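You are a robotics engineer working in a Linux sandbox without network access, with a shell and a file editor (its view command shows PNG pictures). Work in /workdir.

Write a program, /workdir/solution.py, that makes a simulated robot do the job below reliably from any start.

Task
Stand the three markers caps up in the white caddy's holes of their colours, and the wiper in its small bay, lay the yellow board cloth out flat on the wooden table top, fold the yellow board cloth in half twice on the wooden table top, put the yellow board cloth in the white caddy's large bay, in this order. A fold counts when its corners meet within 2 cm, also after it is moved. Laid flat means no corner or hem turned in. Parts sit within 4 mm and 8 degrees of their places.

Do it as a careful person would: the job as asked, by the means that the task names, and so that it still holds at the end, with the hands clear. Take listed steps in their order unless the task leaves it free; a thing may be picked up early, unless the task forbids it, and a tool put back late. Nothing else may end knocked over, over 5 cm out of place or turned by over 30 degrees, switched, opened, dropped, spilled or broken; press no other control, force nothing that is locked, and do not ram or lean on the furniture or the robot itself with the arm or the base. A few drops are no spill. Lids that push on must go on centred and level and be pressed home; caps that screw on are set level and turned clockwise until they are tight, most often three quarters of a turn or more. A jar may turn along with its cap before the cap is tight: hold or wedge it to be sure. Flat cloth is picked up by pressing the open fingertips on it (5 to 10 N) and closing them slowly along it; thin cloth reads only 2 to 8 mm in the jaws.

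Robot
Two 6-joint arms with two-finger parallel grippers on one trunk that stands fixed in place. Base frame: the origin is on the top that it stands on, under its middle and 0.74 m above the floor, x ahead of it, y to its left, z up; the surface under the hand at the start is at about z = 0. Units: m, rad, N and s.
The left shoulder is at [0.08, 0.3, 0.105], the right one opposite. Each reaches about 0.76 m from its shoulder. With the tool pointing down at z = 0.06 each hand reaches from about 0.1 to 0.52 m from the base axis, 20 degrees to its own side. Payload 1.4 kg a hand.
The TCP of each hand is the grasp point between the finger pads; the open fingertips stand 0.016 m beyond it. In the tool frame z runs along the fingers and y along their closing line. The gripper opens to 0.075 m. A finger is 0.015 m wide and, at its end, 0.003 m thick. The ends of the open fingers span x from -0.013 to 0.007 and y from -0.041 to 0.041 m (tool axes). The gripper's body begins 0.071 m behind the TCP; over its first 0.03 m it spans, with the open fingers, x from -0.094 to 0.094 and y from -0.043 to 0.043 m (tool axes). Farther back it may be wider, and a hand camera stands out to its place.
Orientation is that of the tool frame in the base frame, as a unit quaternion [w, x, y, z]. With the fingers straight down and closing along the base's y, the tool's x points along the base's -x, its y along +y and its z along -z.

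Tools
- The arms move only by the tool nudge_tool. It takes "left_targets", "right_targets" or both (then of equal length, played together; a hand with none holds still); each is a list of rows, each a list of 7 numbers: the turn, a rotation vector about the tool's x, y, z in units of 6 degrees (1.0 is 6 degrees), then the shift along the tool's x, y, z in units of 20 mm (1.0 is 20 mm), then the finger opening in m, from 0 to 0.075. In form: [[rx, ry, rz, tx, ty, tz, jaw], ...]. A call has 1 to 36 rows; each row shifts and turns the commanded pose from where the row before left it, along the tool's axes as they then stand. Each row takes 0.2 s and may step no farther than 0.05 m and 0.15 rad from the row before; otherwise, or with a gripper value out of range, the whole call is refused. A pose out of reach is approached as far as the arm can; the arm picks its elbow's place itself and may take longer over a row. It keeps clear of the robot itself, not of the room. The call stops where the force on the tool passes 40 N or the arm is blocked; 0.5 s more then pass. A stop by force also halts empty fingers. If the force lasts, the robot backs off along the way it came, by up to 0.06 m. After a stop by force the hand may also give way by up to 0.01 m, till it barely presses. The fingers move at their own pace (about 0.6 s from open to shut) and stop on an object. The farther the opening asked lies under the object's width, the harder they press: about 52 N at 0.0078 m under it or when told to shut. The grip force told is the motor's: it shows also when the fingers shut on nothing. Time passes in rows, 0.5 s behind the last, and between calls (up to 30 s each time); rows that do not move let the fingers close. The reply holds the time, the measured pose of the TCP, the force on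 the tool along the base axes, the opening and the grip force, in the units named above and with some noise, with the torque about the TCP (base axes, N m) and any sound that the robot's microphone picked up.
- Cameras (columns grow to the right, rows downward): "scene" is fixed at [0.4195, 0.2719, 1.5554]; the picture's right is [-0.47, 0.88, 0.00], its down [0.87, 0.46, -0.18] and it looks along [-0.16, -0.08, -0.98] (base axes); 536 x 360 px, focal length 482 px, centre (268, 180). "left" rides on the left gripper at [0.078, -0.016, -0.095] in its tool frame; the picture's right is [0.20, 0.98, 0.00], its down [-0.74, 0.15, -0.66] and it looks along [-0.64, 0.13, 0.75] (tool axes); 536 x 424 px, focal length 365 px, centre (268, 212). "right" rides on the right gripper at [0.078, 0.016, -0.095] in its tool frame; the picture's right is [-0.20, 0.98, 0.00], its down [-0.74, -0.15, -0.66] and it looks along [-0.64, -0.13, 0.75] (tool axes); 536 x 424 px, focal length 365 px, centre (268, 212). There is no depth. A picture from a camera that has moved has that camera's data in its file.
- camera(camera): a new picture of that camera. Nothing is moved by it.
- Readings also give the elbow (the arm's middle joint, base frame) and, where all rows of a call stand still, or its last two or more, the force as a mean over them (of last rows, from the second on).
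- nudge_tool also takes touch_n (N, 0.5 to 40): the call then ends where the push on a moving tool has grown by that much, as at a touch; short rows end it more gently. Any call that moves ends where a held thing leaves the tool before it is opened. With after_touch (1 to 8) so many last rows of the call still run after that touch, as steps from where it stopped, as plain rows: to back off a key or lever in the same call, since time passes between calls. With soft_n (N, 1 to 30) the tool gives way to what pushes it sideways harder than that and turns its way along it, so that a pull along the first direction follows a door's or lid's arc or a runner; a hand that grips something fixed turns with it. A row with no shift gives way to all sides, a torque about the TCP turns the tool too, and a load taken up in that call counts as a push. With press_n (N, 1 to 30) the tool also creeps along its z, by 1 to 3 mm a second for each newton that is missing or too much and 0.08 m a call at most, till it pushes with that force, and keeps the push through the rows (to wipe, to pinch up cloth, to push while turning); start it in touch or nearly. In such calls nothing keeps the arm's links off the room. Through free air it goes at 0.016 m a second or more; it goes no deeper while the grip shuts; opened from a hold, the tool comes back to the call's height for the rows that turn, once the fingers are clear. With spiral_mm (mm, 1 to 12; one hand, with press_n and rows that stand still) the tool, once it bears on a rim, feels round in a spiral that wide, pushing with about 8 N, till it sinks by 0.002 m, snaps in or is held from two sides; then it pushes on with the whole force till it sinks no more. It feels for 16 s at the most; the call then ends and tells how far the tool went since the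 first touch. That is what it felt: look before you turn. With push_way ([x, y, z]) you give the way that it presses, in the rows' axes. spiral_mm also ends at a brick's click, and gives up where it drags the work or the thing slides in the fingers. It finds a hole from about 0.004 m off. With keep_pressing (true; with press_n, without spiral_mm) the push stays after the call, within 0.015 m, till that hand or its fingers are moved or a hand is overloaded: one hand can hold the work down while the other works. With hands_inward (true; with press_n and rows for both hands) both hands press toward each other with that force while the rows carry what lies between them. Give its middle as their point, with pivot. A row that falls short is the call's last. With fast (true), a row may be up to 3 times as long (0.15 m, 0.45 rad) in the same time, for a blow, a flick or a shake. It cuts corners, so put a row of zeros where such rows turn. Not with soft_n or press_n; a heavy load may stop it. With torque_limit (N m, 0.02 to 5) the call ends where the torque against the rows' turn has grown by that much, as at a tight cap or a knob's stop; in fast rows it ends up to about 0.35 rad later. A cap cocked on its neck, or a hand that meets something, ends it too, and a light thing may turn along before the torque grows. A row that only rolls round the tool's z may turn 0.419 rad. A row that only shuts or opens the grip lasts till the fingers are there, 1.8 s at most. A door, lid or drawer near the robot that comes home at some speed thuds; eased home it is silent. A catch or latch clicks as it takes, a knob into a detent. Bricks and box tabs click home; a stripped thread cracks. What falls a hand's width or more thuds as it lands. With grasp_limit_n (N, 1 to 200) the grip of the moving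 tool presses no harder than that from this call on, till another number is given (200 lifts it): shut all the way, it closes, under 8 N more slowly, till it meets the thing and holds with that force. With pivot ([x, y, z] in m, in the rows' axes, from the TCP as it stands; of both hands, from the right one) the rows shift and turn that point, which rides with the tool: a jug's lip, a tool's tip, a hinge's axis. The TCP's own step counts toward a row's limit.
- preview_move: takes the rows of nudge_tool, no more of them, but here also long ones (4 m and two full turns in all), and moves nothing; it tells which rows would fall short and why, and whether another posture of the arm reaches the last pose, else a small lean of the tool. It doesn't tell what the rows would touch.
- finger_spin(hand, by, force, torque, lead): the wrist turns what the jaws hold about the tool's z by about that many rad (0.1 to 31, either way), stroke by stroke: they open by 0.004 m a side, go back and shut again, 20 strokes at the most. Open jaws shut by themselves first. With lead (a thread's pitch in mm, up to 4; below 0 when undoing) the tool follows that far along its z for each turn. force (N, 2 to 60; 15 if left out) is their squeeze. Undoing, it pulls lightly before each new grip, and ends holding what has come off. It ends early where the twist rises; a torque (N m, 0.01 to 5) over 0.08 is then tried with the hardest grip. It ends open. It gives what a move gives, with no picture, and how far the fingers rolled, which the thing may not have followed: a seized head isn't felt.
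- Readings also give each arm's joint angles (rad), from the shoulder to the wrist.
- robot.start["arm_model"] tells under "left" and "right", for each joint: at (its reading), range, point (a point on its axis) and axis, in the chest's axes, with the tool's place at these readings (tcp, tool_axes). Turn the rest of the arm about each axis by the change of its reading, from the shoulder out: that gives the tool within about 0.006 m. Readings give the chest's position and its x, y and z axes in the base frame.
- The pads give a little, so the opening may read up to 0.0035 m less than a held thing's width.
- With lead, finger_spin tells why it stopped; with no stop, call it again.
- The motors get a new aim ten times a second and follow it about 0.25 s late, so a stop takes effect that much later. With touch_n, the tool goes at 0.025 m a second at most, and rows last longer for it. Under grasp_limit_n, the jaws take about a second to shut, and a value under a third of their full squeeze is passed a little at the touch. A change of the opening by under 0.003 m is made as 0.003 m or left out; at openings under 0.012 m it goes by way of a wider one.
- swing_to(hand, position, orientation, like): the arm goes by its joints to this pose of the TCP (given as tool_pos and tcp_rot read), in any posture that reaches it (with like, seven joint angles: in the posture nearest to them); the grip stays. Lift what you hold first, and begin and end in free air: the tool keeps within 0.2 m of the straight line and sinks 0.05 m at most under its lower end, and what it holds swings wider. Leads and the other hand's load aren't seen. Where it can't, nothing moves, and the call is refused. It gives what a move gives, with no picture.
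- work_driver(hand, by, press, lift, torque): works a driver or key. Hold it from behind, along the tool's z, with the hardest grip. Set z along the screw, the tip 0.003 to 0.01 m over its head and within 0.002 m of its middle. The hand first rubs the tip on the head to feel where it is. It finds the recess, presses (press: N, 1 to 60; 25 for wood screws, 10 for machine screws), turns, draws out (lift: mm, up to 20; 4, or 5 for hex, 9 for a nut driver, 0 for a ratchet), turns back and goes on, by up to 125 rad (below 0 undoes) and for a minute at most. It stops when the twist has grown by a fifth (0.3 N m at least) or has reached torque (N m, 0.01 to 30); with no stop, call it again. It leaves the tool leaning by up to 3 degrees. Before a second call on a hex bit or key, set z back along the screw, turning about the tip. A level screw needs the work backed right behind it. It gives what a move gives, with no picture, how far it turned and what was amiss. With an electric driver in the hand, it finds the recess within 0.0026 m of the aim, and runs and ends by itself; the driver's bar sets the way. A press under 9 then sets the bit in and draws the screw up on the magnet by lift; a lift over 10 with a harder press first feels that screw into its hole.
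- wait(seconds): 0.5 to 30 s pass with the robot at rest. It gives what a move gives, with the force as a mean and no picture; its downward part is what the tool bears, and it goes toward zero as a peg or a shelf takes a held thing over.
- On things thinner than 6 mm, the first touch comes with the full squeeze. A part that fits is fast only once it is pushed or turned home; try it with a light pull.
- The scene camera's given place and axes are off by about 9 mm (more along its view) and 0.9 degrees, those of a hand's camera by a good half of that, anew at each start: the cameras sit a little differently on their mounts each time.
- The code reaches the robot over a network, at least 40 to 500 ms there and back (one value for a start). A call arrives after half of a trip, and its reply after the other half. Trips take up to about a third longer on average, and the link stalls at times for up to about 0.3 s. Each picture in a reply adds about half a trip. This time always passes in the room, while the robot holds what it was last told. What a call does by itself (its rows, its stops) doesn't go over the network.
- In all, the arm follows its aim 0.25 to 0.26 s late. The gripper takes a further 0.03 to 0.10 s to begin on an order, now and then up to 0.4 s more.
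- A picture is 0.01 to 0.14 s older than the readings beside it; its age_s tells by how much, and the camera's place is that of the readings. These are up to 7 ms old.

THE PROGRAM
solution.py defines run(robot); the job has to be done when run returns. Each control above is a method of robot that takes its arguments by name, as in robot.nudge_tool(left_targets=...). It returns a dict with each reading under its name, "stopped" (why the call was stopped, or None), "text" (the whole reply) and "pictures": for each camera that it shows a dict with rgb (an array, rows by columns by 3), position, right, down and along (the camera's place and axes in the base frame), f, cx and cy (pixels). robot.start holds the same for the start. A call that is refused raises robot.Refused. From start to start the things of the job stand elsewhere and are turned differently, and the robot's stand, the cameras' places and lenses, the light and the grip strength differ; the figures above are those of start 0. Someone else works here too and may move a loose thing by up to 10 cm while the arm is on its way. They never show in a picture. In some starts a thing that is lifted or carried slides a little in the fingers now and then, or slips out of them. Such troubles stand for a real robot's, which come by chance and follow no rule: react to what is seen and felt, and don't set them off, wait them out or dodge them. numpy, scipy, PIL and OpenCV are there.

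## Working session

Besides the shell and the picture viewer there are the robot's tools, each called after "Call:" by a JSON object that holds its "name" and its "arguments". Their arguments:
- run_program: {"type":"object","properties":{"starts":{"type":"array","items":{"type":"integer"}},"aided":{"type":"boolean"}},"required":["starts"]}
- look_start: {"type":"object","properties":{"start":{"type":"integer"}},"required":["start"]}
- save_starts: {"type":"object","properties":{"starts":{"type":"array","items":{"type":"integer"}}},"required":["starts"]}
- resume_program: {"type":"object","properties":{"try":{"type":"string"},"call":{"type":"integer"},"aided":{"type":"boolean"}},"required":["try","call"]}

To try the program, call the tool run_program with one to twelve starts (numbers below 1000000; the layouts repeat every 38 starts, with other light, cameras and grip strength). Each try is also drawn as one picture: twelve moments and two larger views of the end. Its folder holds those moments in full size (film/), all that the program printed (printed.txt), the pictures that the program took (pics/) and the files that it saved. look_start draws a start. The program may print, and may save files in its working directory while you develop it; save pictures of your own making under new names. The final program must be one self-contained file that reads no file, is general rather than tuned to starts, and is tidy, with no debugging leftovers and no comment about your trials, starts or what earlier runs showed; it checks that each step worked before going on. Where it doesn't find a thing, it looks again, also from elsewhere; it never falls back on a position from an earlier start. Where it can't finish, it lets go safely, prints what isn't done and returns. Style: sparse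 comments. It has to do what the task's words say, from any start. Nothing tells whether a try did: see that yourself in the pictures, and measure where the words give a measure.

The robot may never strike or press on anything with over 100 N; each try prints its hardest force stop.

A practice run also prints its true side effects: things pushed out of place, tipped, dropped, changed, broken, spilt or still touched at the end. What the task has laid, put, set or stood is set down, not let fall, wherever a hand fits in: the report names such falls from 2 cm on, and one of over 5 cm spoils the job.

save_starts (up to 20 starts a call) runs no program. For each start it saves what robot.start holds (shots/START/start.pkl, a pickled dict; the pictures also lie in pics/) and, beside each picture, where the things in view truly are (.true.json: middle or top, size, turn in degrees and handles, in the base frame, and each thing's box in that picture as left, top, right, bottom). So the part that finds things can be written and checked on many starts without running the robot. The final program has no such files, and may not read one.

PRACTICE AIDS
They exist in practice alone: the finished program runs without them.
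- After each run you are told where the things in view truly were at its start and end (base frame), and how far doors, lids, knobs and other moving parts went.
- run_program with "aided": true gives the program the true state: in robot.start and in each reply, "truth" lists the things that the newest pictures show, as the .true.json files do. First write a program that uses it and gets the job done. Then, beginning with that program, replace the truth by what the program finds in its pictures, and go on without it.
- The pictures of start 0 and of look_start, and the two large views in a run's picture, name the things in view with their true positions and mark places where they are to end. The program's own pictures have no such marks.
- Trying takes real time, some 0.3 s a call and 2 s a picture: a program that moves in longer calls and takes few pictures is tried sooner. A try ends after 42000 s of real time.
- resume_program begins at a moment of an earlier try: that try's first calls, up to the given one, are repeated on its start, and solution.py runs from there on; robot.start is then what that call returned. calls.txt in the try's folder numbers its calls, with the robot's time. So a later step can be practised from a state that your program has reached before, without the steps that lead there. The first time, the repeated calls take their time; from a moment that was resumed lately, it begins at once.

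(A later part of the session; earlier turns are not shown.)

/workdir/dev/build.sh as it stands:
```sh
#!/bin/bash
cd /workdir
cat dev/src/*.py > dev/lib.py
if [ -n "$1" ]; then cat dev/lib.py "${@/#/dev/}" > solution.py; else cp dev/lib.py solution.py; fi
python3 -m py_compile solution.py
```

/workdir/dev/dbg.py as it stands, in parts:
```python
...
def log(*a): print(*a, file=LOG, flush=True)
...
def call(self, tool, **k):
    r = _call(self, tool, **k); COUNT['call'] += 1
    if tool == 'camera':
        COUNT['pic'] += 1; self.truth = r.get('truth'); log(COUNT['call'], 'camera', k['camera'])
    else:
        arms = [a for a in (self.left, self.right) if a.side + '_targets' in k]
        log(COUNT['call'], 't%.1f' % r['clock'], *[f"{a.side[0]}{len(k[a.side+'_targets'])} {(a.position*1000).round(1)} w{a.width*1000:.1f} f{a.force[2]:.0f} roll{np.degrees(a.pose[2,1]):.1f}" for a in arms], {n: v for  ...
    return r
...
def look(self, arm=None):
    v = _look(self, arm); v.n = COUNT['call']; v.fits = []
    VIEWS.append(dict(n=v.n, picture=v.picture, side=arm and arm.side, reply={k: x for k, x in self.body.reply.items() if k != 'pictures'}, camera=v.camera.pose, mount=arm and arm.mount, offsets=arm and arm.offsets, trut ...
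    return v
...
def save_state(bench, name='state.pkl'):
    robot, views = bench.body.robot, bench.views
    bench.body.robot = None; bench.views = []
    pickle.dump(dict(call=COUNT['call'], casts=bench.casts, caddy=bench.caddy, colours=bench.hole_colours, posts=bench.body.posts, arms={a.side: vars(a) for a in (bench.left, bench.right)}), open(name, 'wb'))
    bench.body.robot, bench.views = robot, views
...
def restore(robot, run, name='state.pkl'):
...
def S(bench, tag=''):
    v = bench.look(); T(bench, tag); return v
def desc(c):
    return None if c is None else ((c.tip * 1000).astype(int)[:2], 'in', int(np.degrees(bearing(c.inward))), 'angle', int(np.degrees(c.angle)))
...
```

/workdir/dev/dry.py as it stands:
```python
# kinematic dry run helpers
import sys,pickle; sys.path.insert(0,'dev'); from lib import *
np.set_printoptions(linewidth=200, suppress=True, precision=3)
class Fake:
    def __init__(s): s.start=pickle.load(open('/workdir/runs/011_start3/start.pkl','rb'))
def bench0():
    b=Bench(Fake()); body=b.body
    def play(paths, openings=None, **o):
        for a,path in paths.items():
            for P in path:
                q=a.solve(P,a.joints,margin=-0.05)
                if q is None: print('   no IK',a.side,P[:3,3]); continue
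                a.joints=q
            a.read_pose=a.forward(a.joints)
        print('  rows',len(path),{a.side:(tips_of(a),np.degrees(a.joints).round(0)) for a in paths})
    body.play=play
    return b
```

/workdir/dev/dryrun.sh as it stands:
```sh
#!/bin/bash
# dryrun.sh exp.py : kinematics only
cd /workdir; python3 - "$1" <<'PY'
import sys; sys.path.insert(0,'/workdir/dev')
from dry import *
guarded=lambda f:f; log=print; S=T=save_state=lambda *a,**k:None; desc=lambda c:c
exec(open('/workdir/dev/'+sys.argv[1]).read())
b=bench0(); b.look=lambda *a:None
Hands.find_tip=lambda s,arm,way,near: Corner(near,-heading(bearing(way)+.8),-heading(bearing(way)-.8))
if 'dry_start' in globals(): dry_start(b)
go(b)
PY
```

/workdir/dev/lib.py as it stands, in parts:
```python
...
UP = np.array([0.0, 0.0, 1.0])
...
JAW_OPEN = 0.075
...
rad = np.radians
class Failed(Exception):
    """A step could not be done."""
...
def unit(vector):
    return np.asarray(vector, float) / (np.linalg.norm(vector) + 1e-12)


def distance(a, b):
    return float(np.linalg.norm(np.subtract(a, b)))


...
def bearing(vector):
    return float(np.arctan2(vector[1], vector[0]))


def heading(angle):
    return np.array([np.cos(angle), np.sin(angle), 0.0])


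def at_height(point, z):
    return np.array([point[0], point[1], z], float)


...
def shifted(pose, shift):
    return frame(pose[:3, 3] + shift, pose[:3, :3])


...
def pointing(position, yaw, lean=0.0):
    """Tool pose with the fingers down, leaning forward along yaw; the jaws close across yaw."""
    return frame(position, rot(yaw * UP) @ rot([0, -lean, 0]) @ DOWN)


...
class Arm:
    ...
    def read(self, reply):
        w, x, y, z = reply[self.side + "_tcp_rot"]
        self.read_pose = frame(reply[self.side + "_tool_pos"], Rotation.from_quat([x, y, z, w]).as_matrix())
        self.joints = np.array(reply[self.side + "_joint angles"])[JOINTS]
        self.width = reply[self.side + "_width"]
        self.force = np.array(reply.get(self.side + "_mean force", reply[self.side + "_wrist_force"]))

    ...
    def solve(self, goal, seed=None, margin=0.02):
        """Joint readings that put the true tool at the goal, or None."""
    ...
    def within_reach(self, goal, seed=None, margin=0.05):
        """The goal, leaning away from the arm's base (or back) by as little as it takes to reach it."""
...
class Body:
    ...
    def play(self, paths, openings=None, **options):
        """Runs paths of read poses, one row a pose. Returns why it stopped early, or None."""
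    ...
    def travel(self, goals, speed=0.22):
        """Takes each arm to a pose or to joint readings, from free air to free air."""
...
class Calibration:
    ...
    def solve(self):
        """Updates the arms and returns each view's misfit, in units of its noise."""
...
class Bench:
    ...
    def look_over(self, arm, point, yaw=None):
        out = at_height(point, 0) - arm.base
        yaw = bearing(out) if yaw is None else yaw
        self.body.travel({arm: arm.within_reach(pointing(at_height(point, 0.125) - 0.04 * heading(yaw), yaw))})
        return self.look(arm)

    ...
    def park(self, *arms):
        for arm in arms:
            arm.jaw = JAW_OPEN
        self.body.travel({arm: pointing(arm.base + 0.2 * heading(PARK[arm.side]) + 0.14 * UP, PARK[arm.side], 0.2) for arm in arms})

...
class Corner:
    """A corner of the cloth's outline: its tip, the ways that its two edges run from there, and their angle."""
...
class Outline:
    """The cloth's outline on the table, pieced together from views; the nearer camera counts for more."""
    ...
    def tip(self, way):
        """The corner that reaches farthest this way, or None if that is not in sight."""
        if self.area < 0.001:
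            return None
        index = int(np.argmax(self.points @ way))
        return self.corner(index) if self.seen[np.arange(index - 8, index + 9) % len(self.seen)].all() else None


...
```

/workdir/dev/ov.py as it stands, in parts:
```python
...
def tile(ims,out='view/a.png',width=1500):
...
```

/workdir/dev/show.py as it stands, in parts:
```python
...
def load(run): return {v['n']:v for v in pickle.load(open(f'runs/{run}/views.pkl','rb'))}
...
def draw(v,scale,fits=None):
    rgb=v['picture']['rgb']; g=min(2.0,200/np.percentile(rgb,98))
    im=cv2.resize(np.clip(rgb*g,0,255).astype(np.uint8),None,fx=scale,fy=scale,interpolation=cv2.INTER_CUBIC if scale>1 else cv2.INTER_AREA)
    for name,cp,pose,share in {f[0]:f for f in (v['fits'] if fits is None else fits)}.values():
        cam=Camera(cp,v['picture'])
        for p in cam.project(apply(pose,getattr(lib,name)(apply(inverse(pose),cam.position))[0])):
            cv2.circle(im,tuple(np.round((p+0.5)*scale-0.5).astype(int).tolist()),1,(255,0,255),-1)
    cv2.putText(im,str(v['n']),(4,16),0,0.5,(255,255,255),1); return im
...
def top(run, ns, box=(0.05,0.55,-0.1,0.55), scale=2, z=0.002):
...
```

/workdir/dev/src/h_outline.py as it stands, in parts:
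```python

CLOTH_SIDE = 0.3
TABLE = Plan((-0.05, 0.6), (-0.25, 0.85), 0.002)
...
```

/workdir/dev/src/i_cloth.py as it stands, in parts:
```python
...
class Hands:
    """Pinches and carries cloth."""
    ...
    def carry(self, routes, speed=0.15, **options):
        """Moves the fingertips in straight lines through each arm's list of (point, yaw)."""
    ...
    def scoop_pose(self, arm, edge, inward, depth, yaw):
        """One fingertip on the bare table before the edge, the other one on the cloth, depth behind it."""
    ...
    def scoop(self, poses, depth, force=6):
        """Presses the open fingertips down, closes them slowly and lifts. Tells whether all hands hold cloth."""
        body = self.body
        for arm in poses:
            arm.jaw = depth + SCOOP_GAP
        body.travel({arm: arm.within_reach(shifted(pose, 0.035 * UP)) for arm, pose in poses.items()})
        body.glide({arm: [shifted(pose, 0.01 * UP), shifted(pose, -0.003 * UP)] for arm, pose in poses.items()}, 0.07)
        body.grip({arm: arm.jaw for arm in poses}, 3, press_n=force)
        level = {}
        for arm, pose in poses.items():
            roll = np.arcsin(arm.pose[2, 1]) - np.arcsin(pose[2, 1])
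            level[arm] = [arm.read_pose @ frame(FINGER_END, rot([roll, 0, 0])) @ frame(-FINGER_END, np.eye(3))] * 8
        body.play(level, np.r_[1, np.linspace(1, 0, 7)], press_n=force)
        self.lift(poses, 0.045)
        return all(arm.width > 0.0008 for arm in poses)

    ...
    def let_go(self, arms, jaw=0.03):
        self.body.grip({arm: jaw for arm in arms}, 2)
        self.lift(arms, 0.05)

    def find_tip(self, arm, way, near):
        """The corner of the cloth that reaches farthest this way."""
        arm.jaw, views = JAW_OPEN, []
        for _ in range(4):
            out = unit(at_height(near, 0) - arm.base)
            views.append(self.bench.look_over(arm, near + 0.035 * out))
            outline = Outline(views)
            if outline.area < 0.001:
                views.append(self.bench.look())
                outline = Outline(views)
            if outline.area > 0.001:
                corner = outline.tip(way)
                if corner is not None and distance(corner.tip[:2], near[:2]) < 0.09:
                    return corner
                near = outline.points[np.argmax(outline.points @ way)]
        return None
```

Call:
{"name": "resume_program", "arguments": {"try": "021_start3", "call": 137, "aided": true}}

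```text
start 3: the program ran to its end; ended at 344 s after 19 calls; force stops 0; side effects: none; picture: runs/022_start3/film.png
truly, at the start (base frame, m): red board marker middle [0.311, 0.286, 0.01], turned 88.0 degrees; green board marker middle [0.401, 0.379, 0.01], turned 79.0 degrees; blue board marker middle [0.386, 0.459, 0.01], turned 90.0 degrees; orange board wiper middle [0.406, 0.526, 0.015], turned -180.0 degrees; yellow board cloth middle [0.189, 0.436, 0.018], its own corners [[0.189, 0.353, 0.001], [0.083, 0.466, 0.002], [0.147, 0.486, 0.019], [0.291, 0.414, 0.001]], 29% lying open; wooden table top top [0.151, 0.035, 0.0], turned 90.0 degrees; white caddy's large bay top [0.36, 0.665, 0.005], turned 90.0 degrees; white caddy middle [0.303, 0.665, 0.025], turned 90.0 degrees; blue t-shirt middle [0.267, -0.162, 0.025], its own corners (two of the hem, then the upper outer ends) [[0.353, -0.161, 0.002], [0.269, -0.129, 0.014], [0.29, -0.261, 0.001], [0.283, -0.088, 0.001]], the middle of its top edge [0.201, -0.249, 0.003], 19% lying open; folded blue t-shirt middle [0.315, -0.532, 0.031], turned 91.0 degrees; folded blue t-shirt middle [0.307, -0.537, 0.01], turned 89.0 degrees
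truly, at the end (base frame, m): red board marker middle [0.173, 0.606, 0.072], turned 4.0 degrees; green board marker middle [0.173, 0.664, 0.072], turned -3.0 degrees; blue board marker middle [0.172, 0.727, 0.072], turned 3.0 degrees; orange board wiper middle [0.228, 0.666, 0.02], turned -90.0 degrees; yellow board cloth middle [0.301, 0.118, 0.004], its own corners [[0.172, 0.269, 0.001], [0.215, 0.0, 0.013], [0.36, -0.033, 0.001], [0.465, 0.237, 0.007]], 84% lying open; wooden table top top [0.151, 0.035, 0.0], turned 90.0 degrees; white caddy's large bay top [0.36, 0.665, 0.005], turned 90.0 degrees; blue t-shirt middle [0.267, -0.162, 0.025], its own corners (two of the hem, then the upper outer ends) [[0.353, -0.161, 0.002], [0.269, -0.129, 0.014], [0.29, -0.261, 0.001], [0.283, -0.088, 0.001]], the middle of its top edge [0.201, -0.249, 0.003], 19% lying open; white caddy middle [0.304, 0.665, 0.025], turned 90.0 degrees; folded blue t-shirt middle [0.315, -0.532, 0.031], turned 91.0 degrees; folded blue t-shirt middle [0.307, -0.537, 0.01], turned 89.0 degrees
```

```bash
cd /workdir; R=$(ls runs | tail -1); echo $R; grep -v camera runs/$R/log.txt | cut -c1-150; python3 dev/show.py $R 0.72 $(grep camera runs/$R/log.txt | cut -d' ' -f1)
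```

```text
022_start3
1 t298.1 {'seconds': 0.5}  
139 t302.2 l16 [422.2 159.3  51.2] w34.4 f1 roll1.8   
140 t304.0 l4 [422.1 163.   14. ] w34.4 f4 roll2.3   
141 t305.5 l3 [421.9 162.8  13.9] w34.4 f5 roll2.1 {'press_n': 6}  
142 t314.2 l8 [420.3 159.5  13.7] w1.6 f7 roll1.5 {'press_n': 6}  
143 t315.8 l3 [418.6 162.   36.8] w1.6 f-2 roll1.7   
145 t326.1 l14 [466.5 261.1 311.7] w1.6 f-5 roll-30.9 r14 [468.6   3.4 303.2] w1.8 f1 roll24.7   
  TRUTH hang3 [[[461, 271, 313], [451, 13, 302], [409, -5, 30], [460, 265, 22]], 0.13, 0.313]
147 t334.2 l17 [195.5 260.5  29.7] w1.6 f-0 roll-1.0 r17 [196.4  12.1  27. ] w1.8 f0 roll1.2   
  TRUTH laid3 [[[194, 264, 28], [184, 19, 29], [360, -33, 1], [465, 237, 7]], 0.8, 0.029]
151 t337.8 l2 [194.4 261.5  28.3] w44.8 f0 roll-0.7 r2 [193.9   8.7  25.8] w44.7 f-0 roll0.6   
152 t339.3 l3 [193.5 262.4  73.2] w44.8 f-2 roll0.6 r3 [193.5   7.3  74.1] w44.7 f0 roll-0.4   
155 t343.6 l10 [199.2 440.2 139.3] w74.8 f-2 roll0.1 r10 [ 256.9 -281.7  142.4] w74.7 f1 roll-0.3   
  TRUTH flat [[[172, 269, 1], [215, 0, 13], [360, -33, 1], [465, 237, 7]], 0.84, 0.027]
```

View /workdir/view/a.png

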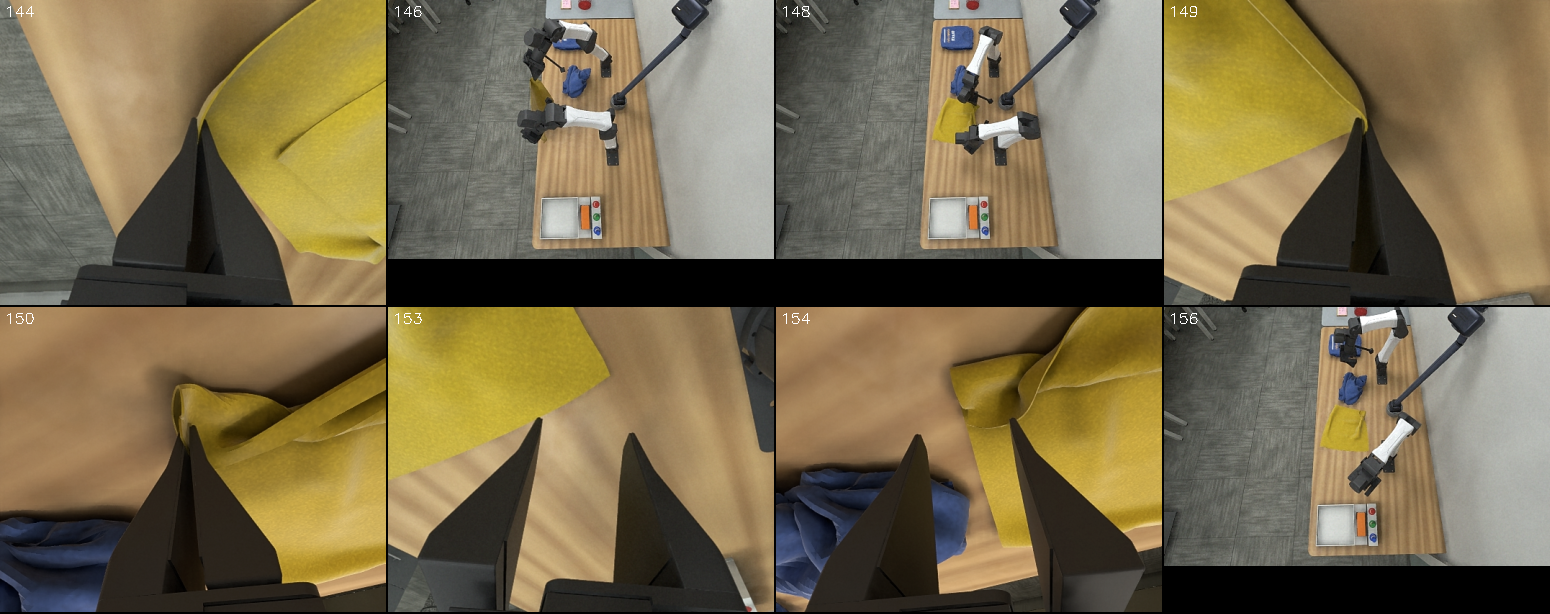

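```bash
cd /workdir
python3 - <<'EOF'
import sys; sys.path.insert(0,'dev')
from show import *
R='022_start3'; V=load(R)
im,o=top(R,[153,154,156],box=(0.1,0.52,-0.12,0.35),scale=2)
im2,o=top(R,[156],box=(0.1,0.52,-0.12,0.35),scale=2)
tile([im,im2,draw(V[154],1)],width=1650)
EOF
```

```text
(no output)
```

View /workdir/view/a.png

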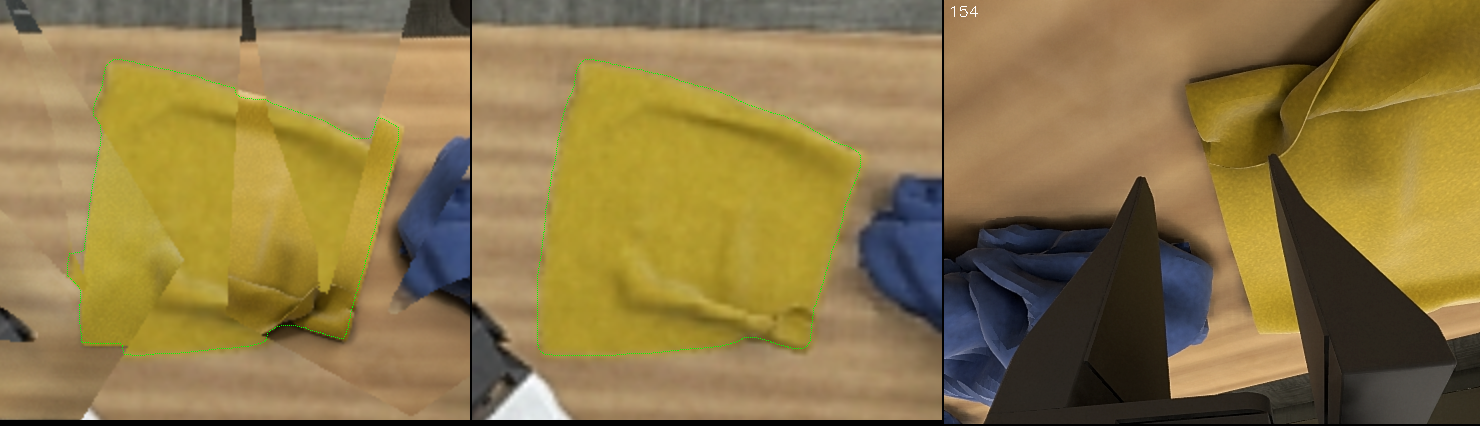

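```bash
cd /workdir && python3 - <<'EOF'
p='/workdir/dev/src/i_cloth.py'; s=open(p).read()
s=s.replace("""np.eye(3))] * 8
        body.play(level, np.r_[1, np.linspace(1, 0, 7)], press_n=force)""","""np.eye(3))] * 5
        body.play(level, np.linspace(1, 0, 5), press_n=force)""")
s=s.replace("""    def find_tip(self""","""    def viewpoint(self, arm, point):
        out = bearing(point - arm.base)
        if distance(point[:2], arm.base[:2]) > 0.2:
            return arm.within_reach(pointing(at_height(point, 0.125), out))
        yaw = out - np.sign(arm.base[1]) * rad(75)
        return pointing(at_height(arm.base + 0.2 * heading(out) + 0.02 * heading(yaw), 0.125), yaw)

    def look_at(self, points):
        for arm in points:
            arm.jaw = JAW_OPEN
        self.body.travel({arm: self.viewpoint(arm, point) for arm, point in points.items()})
        return [self.bench.look(arm) for arm in points]

    def find_tip(self""")
open(p,'w').write(s)
import pickle,numpy as np
for k in range(40):
    st=pickle.load(open(f'/workdir/shots/{k}/start.pkl','rb'))['pictures']['scene']
    print(np.round(st['position'],2),int(st['f']),end='; ')
EOF
cat > dev/exp_c6.py <<'EOF'
P = lambda *a: np.array(a, float)
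def go(bench):
    body = bench.body; L, R = bench.left, bench.right; H = Hands(bench)
    if 'Fake' in globals():
        cl, cr = Corner(P(.465,.237,0), heading(3.1), heading(-1.8)), Corner(P(.362,-.035,0), heading(3.), heading(1.3))
    else:
        o = Outline(H.look_at({L: P(0.465, 0.237, 0), R: P(0.36, -0.033, 0)}))
        cl, cr = o.tip(heading(rad(35))), o.tip(heading(rad(-60))); log(desc(cl), desc(cr))
    ok = H.scoop({L: H.scoop_pose(L, cl.tip, cl.inward, 0.019, rad(-55)), R: H.scoop_pose(R, cr.tip, cr.inward, 0.019, rad(30))}, 0.019); bench.look(L); bench.look(R)
    if not ok and 'Fake' not in globals(): return
    span = 0.272
    def both(x, y, z, a): return P(x, y, z) + heading(rad(a)) * span / 2, P(x, y, z) - heading(rad(a)) * span / 2
    def route(points, yl, yr): return {L: [(both(*p)[0], yl) for p in points], R: [(both(*p)[1], yr) for p in points]}
    H.carry(route([(0.40, 0.11, 0.15, 75), (0.42, 0.13, 0.32, 90)], rad(-90), rad(90)), 0.2); S(bench, 'hang3')
    H.carry(route([(0.55, 0.135, 0.31, 90), (0.55, 0.135, 0.17, 90), (0.2, 0.135, 0.02, 90), (0.175, 0.135, 0.01, 90)], rad(-90), rad(90)), 0.2); S(bench, 'laid3')
    bench.look(L); bench.look(R)
    H.let_go([L, R], 0.04)
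    H.look_at({L: P(.165,.28,0), R: P(.165,-.01,0)}); H.look_at({L: P(.455,.28,0), R: P(.455,-.01,0)})
    bench.park(L, R); S(bench, 'flat')
    save_state(bench)
@guarded
def run(robot):
    go(restore(robot, '022_start3'))
EOF
dev/build.sh dbg.py exp_c6.py; echo; dev/dryrun.sh exp_c6.py | cut -c1-200 | tail -8
```

```text
[0.42 0.27 1.56] 482; [0.59 0.11 1.15] 379; [0.31 0.29 1.56] 347; [0.25 0.6  1.14] 274; [0.32 0.32 1.21] 250; [0.27 0.34 1.21] 256; [0.14 0.57 1.15] 294; [0.34 0.28 1.21] 258; [0.14 0.53 1.17] 298; [0.04 0.54 1.52] 435; [0.59 0.17 1.15] 387; [0.15 0.28 1.21] 335; [0.29 0.34 1.56] 349; [0.39 0.62 1.5 ] 380; [0.37 0.58 1.14] 289; [0.1  0.57 1.14] 314; [0.15 0.74 1.46] 379; [0.18 0.51 1.54] 370; [0.   0.64 1.48] 438; [0.41 0.24 1.56] 494; [0.19 0.07 1.21] 238; [0.53 0.17 1.54] 494; [0.54 0.28 1.53] 494; [0.3  0.37 1.21] 256; [0.49 0.21 1.19] 401; [-0.05  0.23  1.54] 494; [0.11 0.55 1.15] 311; [0.41 0.28 1.55] 494; [0.26 0.53 1.53] 360; [0.32 0.32 1.21] 251; [0.33 0.28 1.21] 258; [0.06 0.58 1.13] 327; [0.32 0.5  1.54] 356; [0.58 0.21 1.53] 494; [0.18 0.66 1.5 ] 374; [0.28 0.47 1.18] 263; [0.31 0.53 1.53] 355; [0.23 0.55 1.53] 364; [0.16 0.54 1.16] 289; [0.27 0.51 1.18] 274; 
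  rows 3 {'left': (array([0.461, 0.234, 0.042]), array([ 14.,  40.,  66.,  74.,  90., -39.])), 'right': (array([ 0.359, -0.03 ,  0.042]), array([41., 42., 62., 76., 90.,  8.]))}
  rows 14 {'left': (array([0.42 , 0.266, 0.32 ]), array([ 16.,   2.,  61.,  82.,  96., -76.])), 'right': (array([ 0.42 , -0.006,  0.32 ]), array([ 45.,  23.,  36.,  75.,  94., -47.]))}
  rows 19 {'left': (array([0.175, 0.271, 0.01 ]), array([ 33., -28., 148.,  60.,  90., -57.])), 'right': (array([ 0.175, -0.001,  0.01 ]), array([ 72.,  24.,  99.,  58.,  90., -18.]))}
  rows 2 {'left': (array([0.175, 0.271, 0.01 ]), array([ 33., -28., 148.,  60.,  90., -57.])), 'right': (array([ 0.175, -0.001,  0.01 ]), array([ 72.,  24.,  99.,  58.,  90., -18.]))}
  rows 3 {'left': (array([0.175, 0.271, 0.06 ]), array([ 33., -30., 138.,  73.,  90., -57.])), 'right': (array([ 0.175, -0.001,  0.06 ]), array([ 72.,  21.,  91.,  68.,  90., -18.]))}
  rows 5 {'left': (array([0.258, 0.246, 0.109]), array([ 27., -10., 114.,  76.,  90., -59.])), 'right': (array([ 0.164, -0.013,  0.109]), array([70., 18., 84., 78., 90.,  0.]))}
  rows 12 {'left': (array([0.453, 0.28 , 0.109]), array([ 3., 36., 56., 84., 90.,  0.])), 'right': (array([ 0.457, -0.008,  0.109]), array([36., 46., 41., 74., 90.,  0.]))}
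  rows 10 {'left': (array([0.202, 0.442, 0.124]), array([-45., -17., 114.,  71.,  90.,   0.])), 'right': (array([ 0.259, -0.283,  0.124]), array([  5., -17., 114.,  71.,  90.,   0.]))}
```

Call:
{"name": "resume_program", "arguments": {"try": "022_start3", "call": 156, "aided": true}}

```text
start 3: the program ran to its end; ended at 350 s after 4 calls; force stops 0; side effects: none; picture: runs/023_start3/film.png
truly, at the start (base frame, m): red board marker middle [0.311, 0.286, 0.01], turned 88.0 degrees; green board marker middle [0.401, 0.379, 0.01], turned 79.0 degrees; blue board marker middle [0.386, 0.459, 0.01], turned 90.0 degrees; orange board wiper middle [0.406, 0.526, 0.015], turned -180.0 degrees; yellow board cloth middle [0.189, 0.436, 0.018], its own corners [[0.189, 0.353, 0.001], [0.083, 0.466, 0.002], [0.147, 0.486, 0.019], [0.291, 0.414, 0.001]], 29% lying open; wooden table top top [0.151, 0.035, 0.0], turned 90.0 degrees; white caddy's large bay top [0.36, 0.665, 0.005], turned 90.0 degrees; white caddy middle [0.303, 0.665, 0.025], turned 90.0 degrees; blue t-shirt middle [0.267, -0.162, 0.025], its own corners (two of the hem, then the upper outer ends) [[0.353, -0.161, 0.002], [0.269, -0.129, 0.014], [0.29, -0.261, 0.001], [0.283, -0.088, 0.001]], the middle of its top edge [0.201, -0.249, 0.003], 19% lying open; folded blue t-shirt middle [0.315, -0.532, 0.031], turned 91.0 degrees; folded blue t-shirt middle [0.307, -0.537, 0.01], turned 89.0 degrees
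truly, at the end (base frame, m): red board marker middle [0.173, 0.606, 0.072], turned 4.0 degrees; green board marker middle [0.173, 0.664, 0.072], turned -3.0 degrees; blue board marker middle [0.172, 0.727, 0.072], turned 3.0 degrees; orange board wiper middle [0.228, 0.666, 0.02], turned -90.0 degrees; yellow board cloth middle [0.301, 0.118, 0.004], its own corners [[0.172, 0.269, 0.001], [0.215, 0.0, 0.013], [0.36, -0.033, 0.001], [0.465, 0.237, 0.007]], 84% lying open; wooden table top top [0.151, 0.035, 0.0], turned 90.0 degrees; white caddy's large bay top [0.36, 0.665, 0.005], turned 90.0 degrees; blue t-shirt middle [0.267, -0.162, 0.025], its own corners (two of the hem, then the upper outer ends) [[0.353, -0.161, 0.002], [0.269, -0.129, 0.014], [0.29, -0.261, 0.001], [0.283, -0.088, 0.001]], the middle of its top edge [0.201, -0.249, 0.003], 19% lying open
Traceback (most recent call last):
  File "solution.py", line 1325, in run
    try: f(robot)
         ~^^^^^^^
  File "solution.py", line 1376, in run
    go(restore(robot, '022_start3'))
    ~~^^^^^^^^^^^^^^^^^^^^^^^^^^^^^^
  File "solution.py", line 1362, in go
    ok = H.scoop({L: H.scoop_pose(L, cl.tip, cl.inward, 0.019, rad(-55)), R: H.scoop_pose(R, cr.tip, cr.inward, 0.019, rad(30))}, 0.019); bench.look(L); bench.look(R)
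                                     ^^^^^^
AttributeError: 'NoneType' object has no attribute 'tip'
```

```bash
cd /workdir && cat > dev/last.sh <<'EOF'
#!/bin/bash
# last.sh scale [n..] : log of the newest run and its pictures
cd /workdir; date; R=$(ls runs | tail -1); echo $R; grep -v camera runs/$R/log.txt | cut -c1-170
S=$1; shift; python3 dev/show.py $R $S ${@:-$(grep camera runs/$R/log.txt | cut -d' ' -f1)}
EOF
chmod +x dev/last.sh; dev/last.sh 0.6
```

```text
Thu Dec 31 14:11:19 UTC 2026
023_start3
1 t345.7 {'seconds': 0.5}  
158 t348.9 l10 [466.7 236.9 127.3] w74.8 f-2 roll0.3 r10 [361.4 -33.2 128.7] w74.7 f1 roll0.2   
None (array([382, -45]), 'in', 121, 'angle', 100)
Traceback (most recent call last):
  File "solution.py", line 1325, in run
    try: f(robot)
         ~^^^^^^^
  File "solution.py", line 1376, in run
    go(restore(robot, '022_start3'))
    ~~^^^^^^^^^^^^^^^^^^^^^^^^^^^^^^
  File "solution.py", line 1362, in go
    ok = H.scoop({L: H.scoop_pose(L, cl.tip, cl.inward, 0.019, rad(-55)), R: H.scoop_pose(R, cr.tip, cr.inward, 0.019, rad(30))}, 0.019); bench.look(L); bench.look(R)
                                     ^^^^^^
AttributeError: 'NoneType' object has no attribute 'tip'
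```

View /workdir/view/a.png

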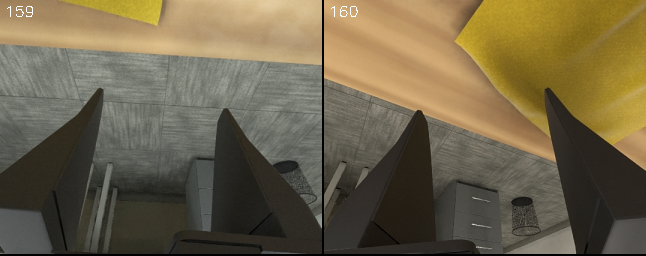

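```bash
cd /workdir && python3 - <<'EOF'
p='/workdir/dev/src/i_cloth.py'; s=open(p).read()
a=s.index("    def viewpoint("); b=s.index("    def look_at(")
s=s[:a]+'''    def viewpoint(self, arm, point):
        """A pose that has the point in the upper half of the picture, clear of the fingers."""
        out, near = bearing(point - arm.base), 0.215 - distance(point[:2], arm.base[:2])
        yaw = out - np.sign(arm.base[1]) * rad(75) * (near > 0)
        for lean in rad(np.arange(0, 60, 3)):
            pose = pointing(0.125 * UP, yaw, lean)
            eye = pose @ arm.mount
            ray = eye[:3, :3] @ [0, -0.28, 1]
            pose = shifted(pose, at_height(point - eye[:3, 3] + ray * eye[2, 3] / ray[2], 0) + max(near, 0) * heading(out))
            if arm.solve(pose, margin=0.04) is not None:
                return pose
        raise Failed(f"the {arm.side} hand cannot look at {np.round(point, 2)}")

'''+s[b:]
s=s.replace('''            out = unit(at_height(near, 0) - arm.base)
            views.append(self.bench.look_over(arm, near + 0.035 * out))
''','''            views += self.look_at({arm: near})
''').replace("        arm.jaw, views = JAW_OPEN, []\n","        views = []\n")
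open(p,'w').write(s)
EOF
dev/build.sh dbg.py exp_c6.py; echo; dev/dryrun.sh exp_c6.py | cut -c1-200 | tail -3
```

```text
  rows 5 {'left': (array([0.263, 0.285, 0.109]), array([ 17., -12., 116.,  77.,  90., -69.])), 'right': (array([ 0.152, -0.033,  0.109]), array([71., 13., 91., 77., 90.,  1.]))}
  rows 12 {'left': (array([0.429, 0.275, 0.109]), array([ 4., 34., 60., 86., 90.,  1.])), 'right': (array([ 0.408, -0.037,  0.109]), array([37., 38., 53., 77., 90.,  1.]))}
  rows 9 {'left': (array([0.202, 0.442, 0.124]), array([-45., -17., 114.,  71.,  90.,   0.])), 'right': (array([ 0.259, -0.283,  0.124]), array([  5., -17., 114.,  71.,  90.,   0.]))}
```

Call:
{"name": "resume_program", "arguments": {"try": "022_start3", "call": 156, "aided": true}}

```text
start 3: the program ran to its end; ended at 399 s after 27 calls; force stops 0; side effects: none; picture: runs/024_start3/film.png
truly, at the start (base frame, m): red board marker middle [0.311, 0.286, 0.01], turned 88.0 degrees; green board marker middle [0.401, 0.379, 0.01], turned 79.0 degrees; blue board marker middle [0.386, 0.459, 0.01], turned 90.0 degrees; orange board wiper middle [0.406, 0.526, 0.015], turned -180.0 degrees; yellow board cloth middle [0.189, 0.436, 0.018], its own corners [[0.189, 0.353, 0.001], [0.083, 0.466, 0.002], [0.147, 0.486, 0.019], [0.291, 0.414, 0.001]], 29% lying open; wooden table top top [0.151, 0.035, 0.0], turned 90.0 degrees; white caddy's large bay top [0.36, 0.665, 0.005], turned 90.0 degrees; white caddy middle [0.303, 0.665, 0.025], turned 90.0 degrees; blue t-shirt middle [0.267, -0.162, 0.025], its own corners (two of the hem, then the upper outer ends) [[0.353, -0.161, 0.002], [0.269, -0.129, 0.014], [0.29, -0.261, 0.001], [0.283, -0.088, 0.001]], the middle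 of its top edge [0.201, -0.249, 0.003], 19% lying open; folded blue t-shirt middle [0.315, -0.532, 0.031], turned 91.0 degrees; folded blue t-shirt middle [0.307, -0.537, 0.01], turned 89.0 degrees
truly, at the end (base frame, m): red board marker middle [0.173, 0.606, 0.072], turned 4.0 degrees; green board marker middle [0.173, 0.664, 0.072], turned -3.0 degrees; blue board marker middle [0.172, 0.727, 0.072], turned 3.0 degrees; orange board wiper middle [0.228, 0.666, 0.02], turned -90.0 degrees; yellow board cloth middle [0.293, 0.115, 0.001], its own corners [[0.458, 0.242, 0.001], [0.416, -0.049, 0.006], [0.135, -0.012, 0.004], [0.165, 0.274, 0.001]], 99% lying open; wooden table top top [0.151, 0.035, 0.0], turned 90.0 degrees; white caddy's large bay top [0.36, 0.665, 0.005], turned 90.0 degrees; blue t-shirt middle [0.267, -0.162, 0.025], its own corners (two of the hem, then the upper outer ends) [[0.353, -0.161, 0.002], [0.269, -0.129, 0.014], [0.29, -0.261, 0.001], [0.283, -0.088, 0.001]], the middle of its top edge [0.201, -0.249, 0.003], 19% lying open; white caddy middle [0.304, 0.665, 0.025], turned 90.0 degrees; folded blue t-shirt middle [0.315, -0.532, 0.031], turned 91.0 degrees; folded blue t-shirt middle [0.307, -0.537, 0.01], turned 89.0 degrees
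```

```bash
cd /workdir && dev/last.sh 0.6
```

```text
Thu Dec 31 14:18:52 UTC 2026
024_start3
1 t345.7 {'seconds': 0.5}  
158 t348.6 l9 [433.3 237.3 126.6] w74.8 f-3 roll0.2 r9 [333.6 -51.4 126.9] w74.7 f-1 roll0.1   
(array([469, 229]), 'in', -146, 'angle', 88) (array([383, -43]), 'in', 121, 'angle', 102)
161 t353.4 l10 [466.7 228.   56.9] w27.1 f-1 roll-1.4 r10 [381.8 -37.1  57.8] w26.8 f2 roll1.9   
162 t355.6 l5 [465.9 224.1  13.7] w27.1 f5 roll-2.2 r5 [384.1 -35.4  14. ] w26.8 f3 roll2.0   
163 t357.1 l3 [465.9 224.3  13.4] w27.0 f6 roll-2.2 r3 [383.9 -35.4  13.3] w26.7 f6 roll2.0 {'press_n': 6}  
164 t361.2 l5 [464.3 223.2  13.5] w1.3 f7 roll-1.4 r5 [384.4 -32.8  13.1] w1.4 f6 roll2.7 {'press_n': 6}  
165 t362.8 l3 [462.7 223.2  37.5] w1.2 f-1 roll-1.7 r3 [384.4 -33.   38.5] w1.4 f-2 roll-0.3   
168 t370.2 l14 [406.3 260.6 333.7] w1.1 f2 roll32.7 r14 [411.1  -6.7 325.2] w1.2 f-2 roll-30.4   
  TRUTH hang3 [[[432, 258, 42], [397, -30, 64], [417, -11, 307], [403, 268, 329]], 0.11, 0.329]
170 t381.8 l19 [187.3 270.3  25.3] w1.1 f1 roll1.0 r19 [185.4   5.3  27.4] w1.2 f-0 roll-1.5   
  TRUTH laid3 [[[458, 242, 1], [415, -49, 7], [194, -3, 3], [185, 274, 18]], 0.9, 0.021]
174 t385.5 l2 [187.7 270.7  25.6] w40.1 f0 roll1.2 r2 [183.5   1.6  27.1] w40.2 f-0 roll-1.2   
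175 t387.1 l3 [181.4 270.4  74.2] w40.1 f-2 roll-1.0 r3 [183.6  -1.5  74.3] w40.2 f-1 roll-0.1   
176 t389.1 l5 [263.2 283.8 126. ] w75.0 f-2 roll0.3 r5 [152.1 -29.6 125.6] w75.0 f0 roll0.0   
179 t393.8 l12 [424.3 280.2 128.9] w75.0 f-3 roll-0.4 r12 [410.8 -33.8 128.9] w75.0 f-4 roll0.1   
182 t398.0 l9 [204.3 438.1 139.4] w75.0 f1 roll0.3 r9 [ 261.8 -286.7  140.1] w75.0 f2 roll-0.1   
  TRUTH flat [[[458, 242, 1], [416, -49, 6], [135, -12, 4], [165, 274, 1]], 0.99, 0.011]
```

View /workdir/view/a.png

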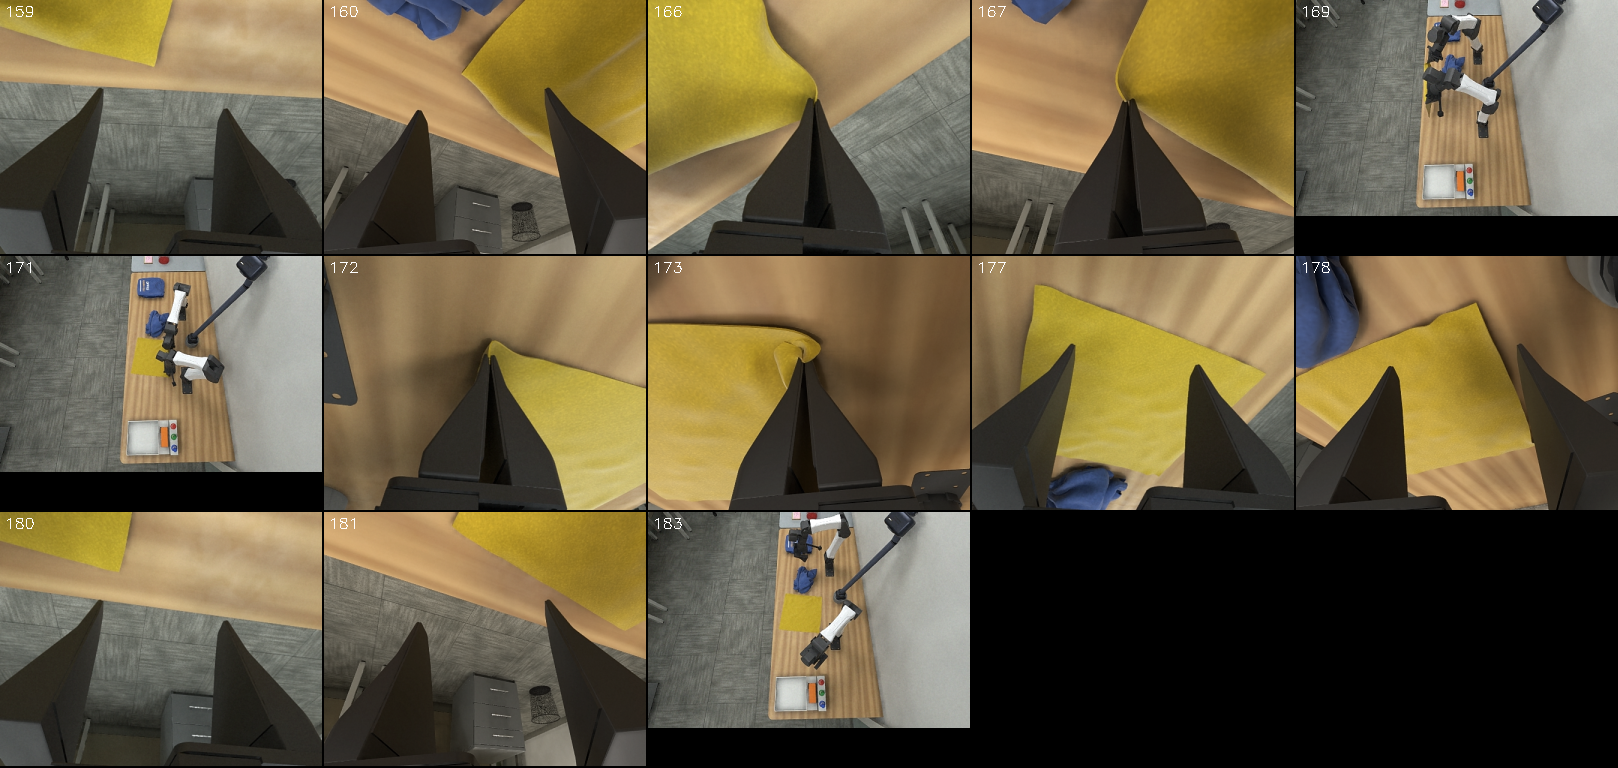

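```bash
cd /workdir
sed -i 's/arm.width > 0.0008 for arm in poses/arm.width > 0.0006 for arm in poses/; s/^CLOTH_SIDE = 0.3$/CLOTH_SIDE = 0.295/' dev/src/i_cloth.py dev/src/h_outline.py
python3 - <<'EOF'
import sys; sys.path.insert(0,'dev')
from show import *
R='024_start3'
im,o=top(R,[177,178,180,181],box=(0.1,0.52,-0.12,0.35),scale=2)
for a in (45,135,-135,-45):
    c=o.tip(heading(rad(a-7))); print(c and (c.tip.round(3),np.degrees(c.angle).round()))
EOF
cat > dev/exp_c7.py <<'EOF'
P = lambda *a: np.array(a, float)
def go(bench):
    body = bench.body; L, R = bench.left, bench.right; H = Hands(bench)
    fake = 'Fake' in globals()
    near = {L: P(0.169, 0.269, 0), R: P(0.139, -0.016, 0)}; far = {L: P(0.462, 0.236, 0), R: P(0.43, -0.055, 0)}
    way = unit(sum(far.values()) - sum(near.values())); side = np.cross(UP, way); yaw = bearing(way)
    sgn = {L: 1, R: -1}; D = 0.02; IN = 0.013
    yaws = {L: yaw - np.pi / 2, R: yaw + np.pi / 2}
    ok = H.scoop({a: H.scoop_pose(a, near[a] - sgn[a] * IN * side, way, D, yaws[a]) for a in (L, R)}, D); bench.look(L); bench.look(R); S(bench, 'scooped')
    if not ok and not fake: return
    def at(a, s, z): return at_height(near[a] + (far[a] - near[a]) * s - sgn[a] * IN * side, z), yaws[a]
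    H.carry({a: [at(a, 0.25, 0.075), at(a, 0.5, 0.1), at(a, 0.72, 0.07)] for a in (L, R)}, 0.15); S(bench, 'mid')
    if not fake:
        for a in (L, R):
            c = Outline([bench.look(a)]).tip(unit(way + sgn[a] * side * 0.4)); log('target', desc(c))
            if c is not None and distance(c.tip, far[a]) < 0.04: far[a] = c.tip
    H.carry({a: [(at_height(far[a] - sgn[a] * IN * side - way * b, z), yaws[a]) for b, z in ((0.03, 0.025), (0.02, 0.012))] for a in (L, R)}, 0.1)
    bench.look(L); bench.look(R); S(bench, 'landed')
    H.let_go([L, R], 0.04); bench.look(L); bench.look(R)
    bench.park(L, R); S(bench, 'fold1')
    save_state(bench)
@guarded
def run(robot):
    go(restore(robot, '024_start3'))
EOF
dev/build.sh dbg.py exp_c7.py; echo; dev/dryrun.sh exp_c7.py | cut -c1-200 | tail -6
```

```text
(array([0.459, 0.237, 0.002]), np.float64(92.0))
(array([0.171, 0.273, 0.002]), np.float64(86.0))
(array([ 0.14 , -0.01 ,  0.002]), np.float64(97.0))
(array([ 0.419, -0.052,  0.002]), np.float64(88.0))

  rows 3 {'left': (array([0.173, 0.255, 0.042]), array([ 40., -29., 141.,  68.,  90., -57.])), 'right': (array([ 0.147, -0.004,  0.042]), array([75., 20., 97., 64., 90., -8.]))}
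  rows 9 {'left': (array([0.378, 0.232, 0.07 ]), array([ 20.,  14.,  98.,  68.,  90., -77.])), 'right': (array([ 0.35 , -0.031,  0.07 ]), array([ 47.,  37.,  64.,  79.,  90., -36.]))}
  rows 6 {'left': (array([0.441, 0.226, 0.012]), array([ 18.,  30.,  89.,  61.,  90., -79.])), 'right': (array([ 0.412, -0.04 ,  0.012]), array([ 41.,  49.,  57.,  74.,  90., -42.]))}
  rows 2 {'left': (array([0.441, 0.226, 0.012]), array([ 18.,  30.,  89.,  61.,  90., -79.])), 'right': (array([ 0.412, -0.04 ,  0.012]), array([ 41.,  49.,  57.,  74.,  90., -42.]))}
  rows 3 {'left': (array([0.441, 0.226, 0.062]), array([ 18.,  28.,  81.,  72.,  90., -79.])), 'right': (array([ 0.412, -0.04 ,  0.062]), array([ 41.,  46.,  51.,  81.,  90., -42.]))}
  rows 22 {'left': (array([0.202, 0.442, 0.124]), array([-45., -17., 114.,  71.,  90.,   0.])), 'right': (array([ 0.259, -0.283,  0.124]), array([  5., -17., 114.,  71.,  90.,   0.]))}
```

```bash
cd /workdir && sed -i 's/near = {L: P(0.169, 0.269, 0), R: P(0.139, -0.016, 0)}; far = {L: P(0.462, 0.236, 0), R: P(0.43, -0.055, 0)}/near = {L: P(0.171, 0.273, 0), R: P(0.14, -0.01, 0)}; far = {L: P(0.459, 0.237, 0), R: P(0.419, -0.052, 0)}/' dev/exp_c7.py; dev/build.sh dbg.py exp_c7.py
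```

```text
(no output)
```

Call:
{"name": "resume_program", "arguments": {"try": "024_start3", "call": 183, "aided": true}}

```text
start 3: the program ran to its end; ended at 439 s after 23 calls; force stops 0; side effects: none; picture: runs/025_start3/film.png
truly, at the start (base frame, m): red board marker middle [0.311, 0.286, 0.01], turned 88.0 degrees; green board marker middle [0.401, 0.379, 0.01], turned 79.0 degrees; blue board marker middle [0.386, 0.459, 0.01], turned 90.0 degrees; orange board wiper middle [0.406, 0.526, 0.015], turned -180.0 degrees; yellow board cloth middle [0.189, 0.436, 0.018], its own corners [[0.189, 0.353, 0.001], [0.083, 0.466, 0.002], [0.147, 0.486, 0.019], [0.291, 0.414, 0.001]], 29% lying open; wooden table top top [0.151, 0.035, 0.0], turned 90.0 degrees; white caddy's large bay top [0.36, 0.665, 0.005], turned 90.0 degrees; white caddy middle [0.303, 0.665, 0.025], turned 90.0 degrees; blue t-shirt middle [0.267, -0.162, 0.025], its own corners (two of the hem, then the upper outer ends) [[0.353, -0.161, 0.002], [0.269, -0.129, 0.014], [0.29, -0.261, 0.001], [0.283, -0.088, 0.001]], the middle of its top edge [0.201, -0.249, 0.003], 19% lying open; folded blue t-shirt middle [0.315, -0.532, 0.031], turned 91.0 degrees; folded blue t-shirt middle [0.307, -0.537, 0.01], turned 89.0 degrees
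truly, at the end (base frame, m): red board marker middle [0.173, 0.606, 0.072], turned 4.0 degrees; green board marker middle [0.173, 0.664, 0.072], turned -3.0 degrees; blue board marker middle [0.172, 0.727, 0.072], turned 3.0 degrees; orange board wiper middle [0.228, 0.666, 0.02], turned -90.0 degrees; yellow board cloth middle [0.362, 0.11, 0.002], its own corners [[0.452, 0.244, 0.001], [0.414, -0.046, 0.005], [0.413, -0.043, 0.005], [0.43, 0.241, 0.01]], 52% lying open; wooden table top top [0.151, 0.035, 0.0], turned 90.0 degrees; white caddy's large bay top [0.36, 0.665, 0.005], turned 90.0 degrees; blue t-shirt middle [0.267, -0.162, 0.025], its own corners (two of the hem, then the upper outer ends) [[0.353, -0.161, 0.002], [0.269, -0.129, 0.014], [0.29, -0.261, 0.001], [0.283, -0.088, 0.001]], the middle of its top edge [0.201, -0.249, 0.003], 19% lying open; white caddy middle [0.304, 0.665, 0.025], turned 90.0 degrees; folded blue t-shirt middle [0.315, -0.532, 0.031], turned 91.0 degrees; folded blue t-shirt middle [0.307, -0.537, 0.01], turned 89.0 degrees
```

```bash
cd /workdir && dev/last.sh 0.6
```

```text
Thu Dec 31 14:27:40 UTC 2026
025_start3
1 t400.1 {'seconds': 0.5}  
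185 t405.3 l22 [172.4 256.2  93.7] w28.5 f2 roll2.4 r22 [146.6   9.4  73.5] w28.1 f1 roll-2.0   left hand out of reach, approached as far as the arm can: row 21 (row 21: 
186 t407.7 l7 [175.3 254.5  15.6] w28.6 f8 roll2.2 r7 [146.3   3.9  16.8] w28.1 f6 roll-2.0   
187 t409.2 l3 [175.2 254.4  15.6] w28.5 f7 roll2.2 r3 [146.2   4.   16.8] w28.1 f6 roll-2.0 {'press_n': 6}  
188 t416.1 l5 [178.6 254.5  15.4] w7.8 f8 roll2.9 r5 [148.1   3.4  17.1] w1.9 f7 roll-2.7 {'press_n': 6}  
189 t417.6 l3 [176.4 256.   52.8] w1.7 f-1 roll-1.1 r3 [147.9   1.5  47.8] w1.9 f-2 roll0.1   
  TRUTH scooped [[[450, 244, 1], [413, -45, 7], [143, -15, 44], [175, 266, 39]], 0.96, 0.051]
193 t422.3 l9 [374.  229.2  84.8] w1.7 f-1 roll-0.2 r9 [341.9 -23.9  86. ] w1.9 f1 roll0.2   
  TRUTH mid [[[450, 244, 1], [413, -45, 6], [336, -38, 86], [371, 243, 73]], 0.56, 0.087]
target (array([449, 239]), 'in', -144, 'angle', 91)
target (array([415, -45]), 'in', 128, 'angle', 93)
197 t426.6 l6 [428.8 227.4  30.9] w1.7 f-0 roll0.1 r6 [397.8 -27.5  29.1] w1.9 f0 roll0.1   
  TRUTH landed [[[452, 244, 1], [413, -45, 7], [394, -41, 30], [427, 243, 19]], 0.52, 0.031]
201 t430.2 l2 [431.  227.5  31.3] w39.7 f0 roll0.3 r2 [397.9 -27.6  29.2] w39.9 f-0 roll0.1   
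202 t431.7 l3 [430.8 228.2  77.5] w39.7 f-2 roll-0.7 r3 [397.9 -25.8  72.7] w39.9 f-2 roll-1.3   
205 t438.4 l22 [200.6 441.6 140. ] w74.7 f-0 roll-0.2 r22 [ 257.2 -283.7  143. ] w74.9 f1 roll0.0   
  TRUTH fold1 [[[452, 244, 1], [414, -46, 5], [413, -43, 5], [430, 241, 10]], 0.52, 0.015]
```

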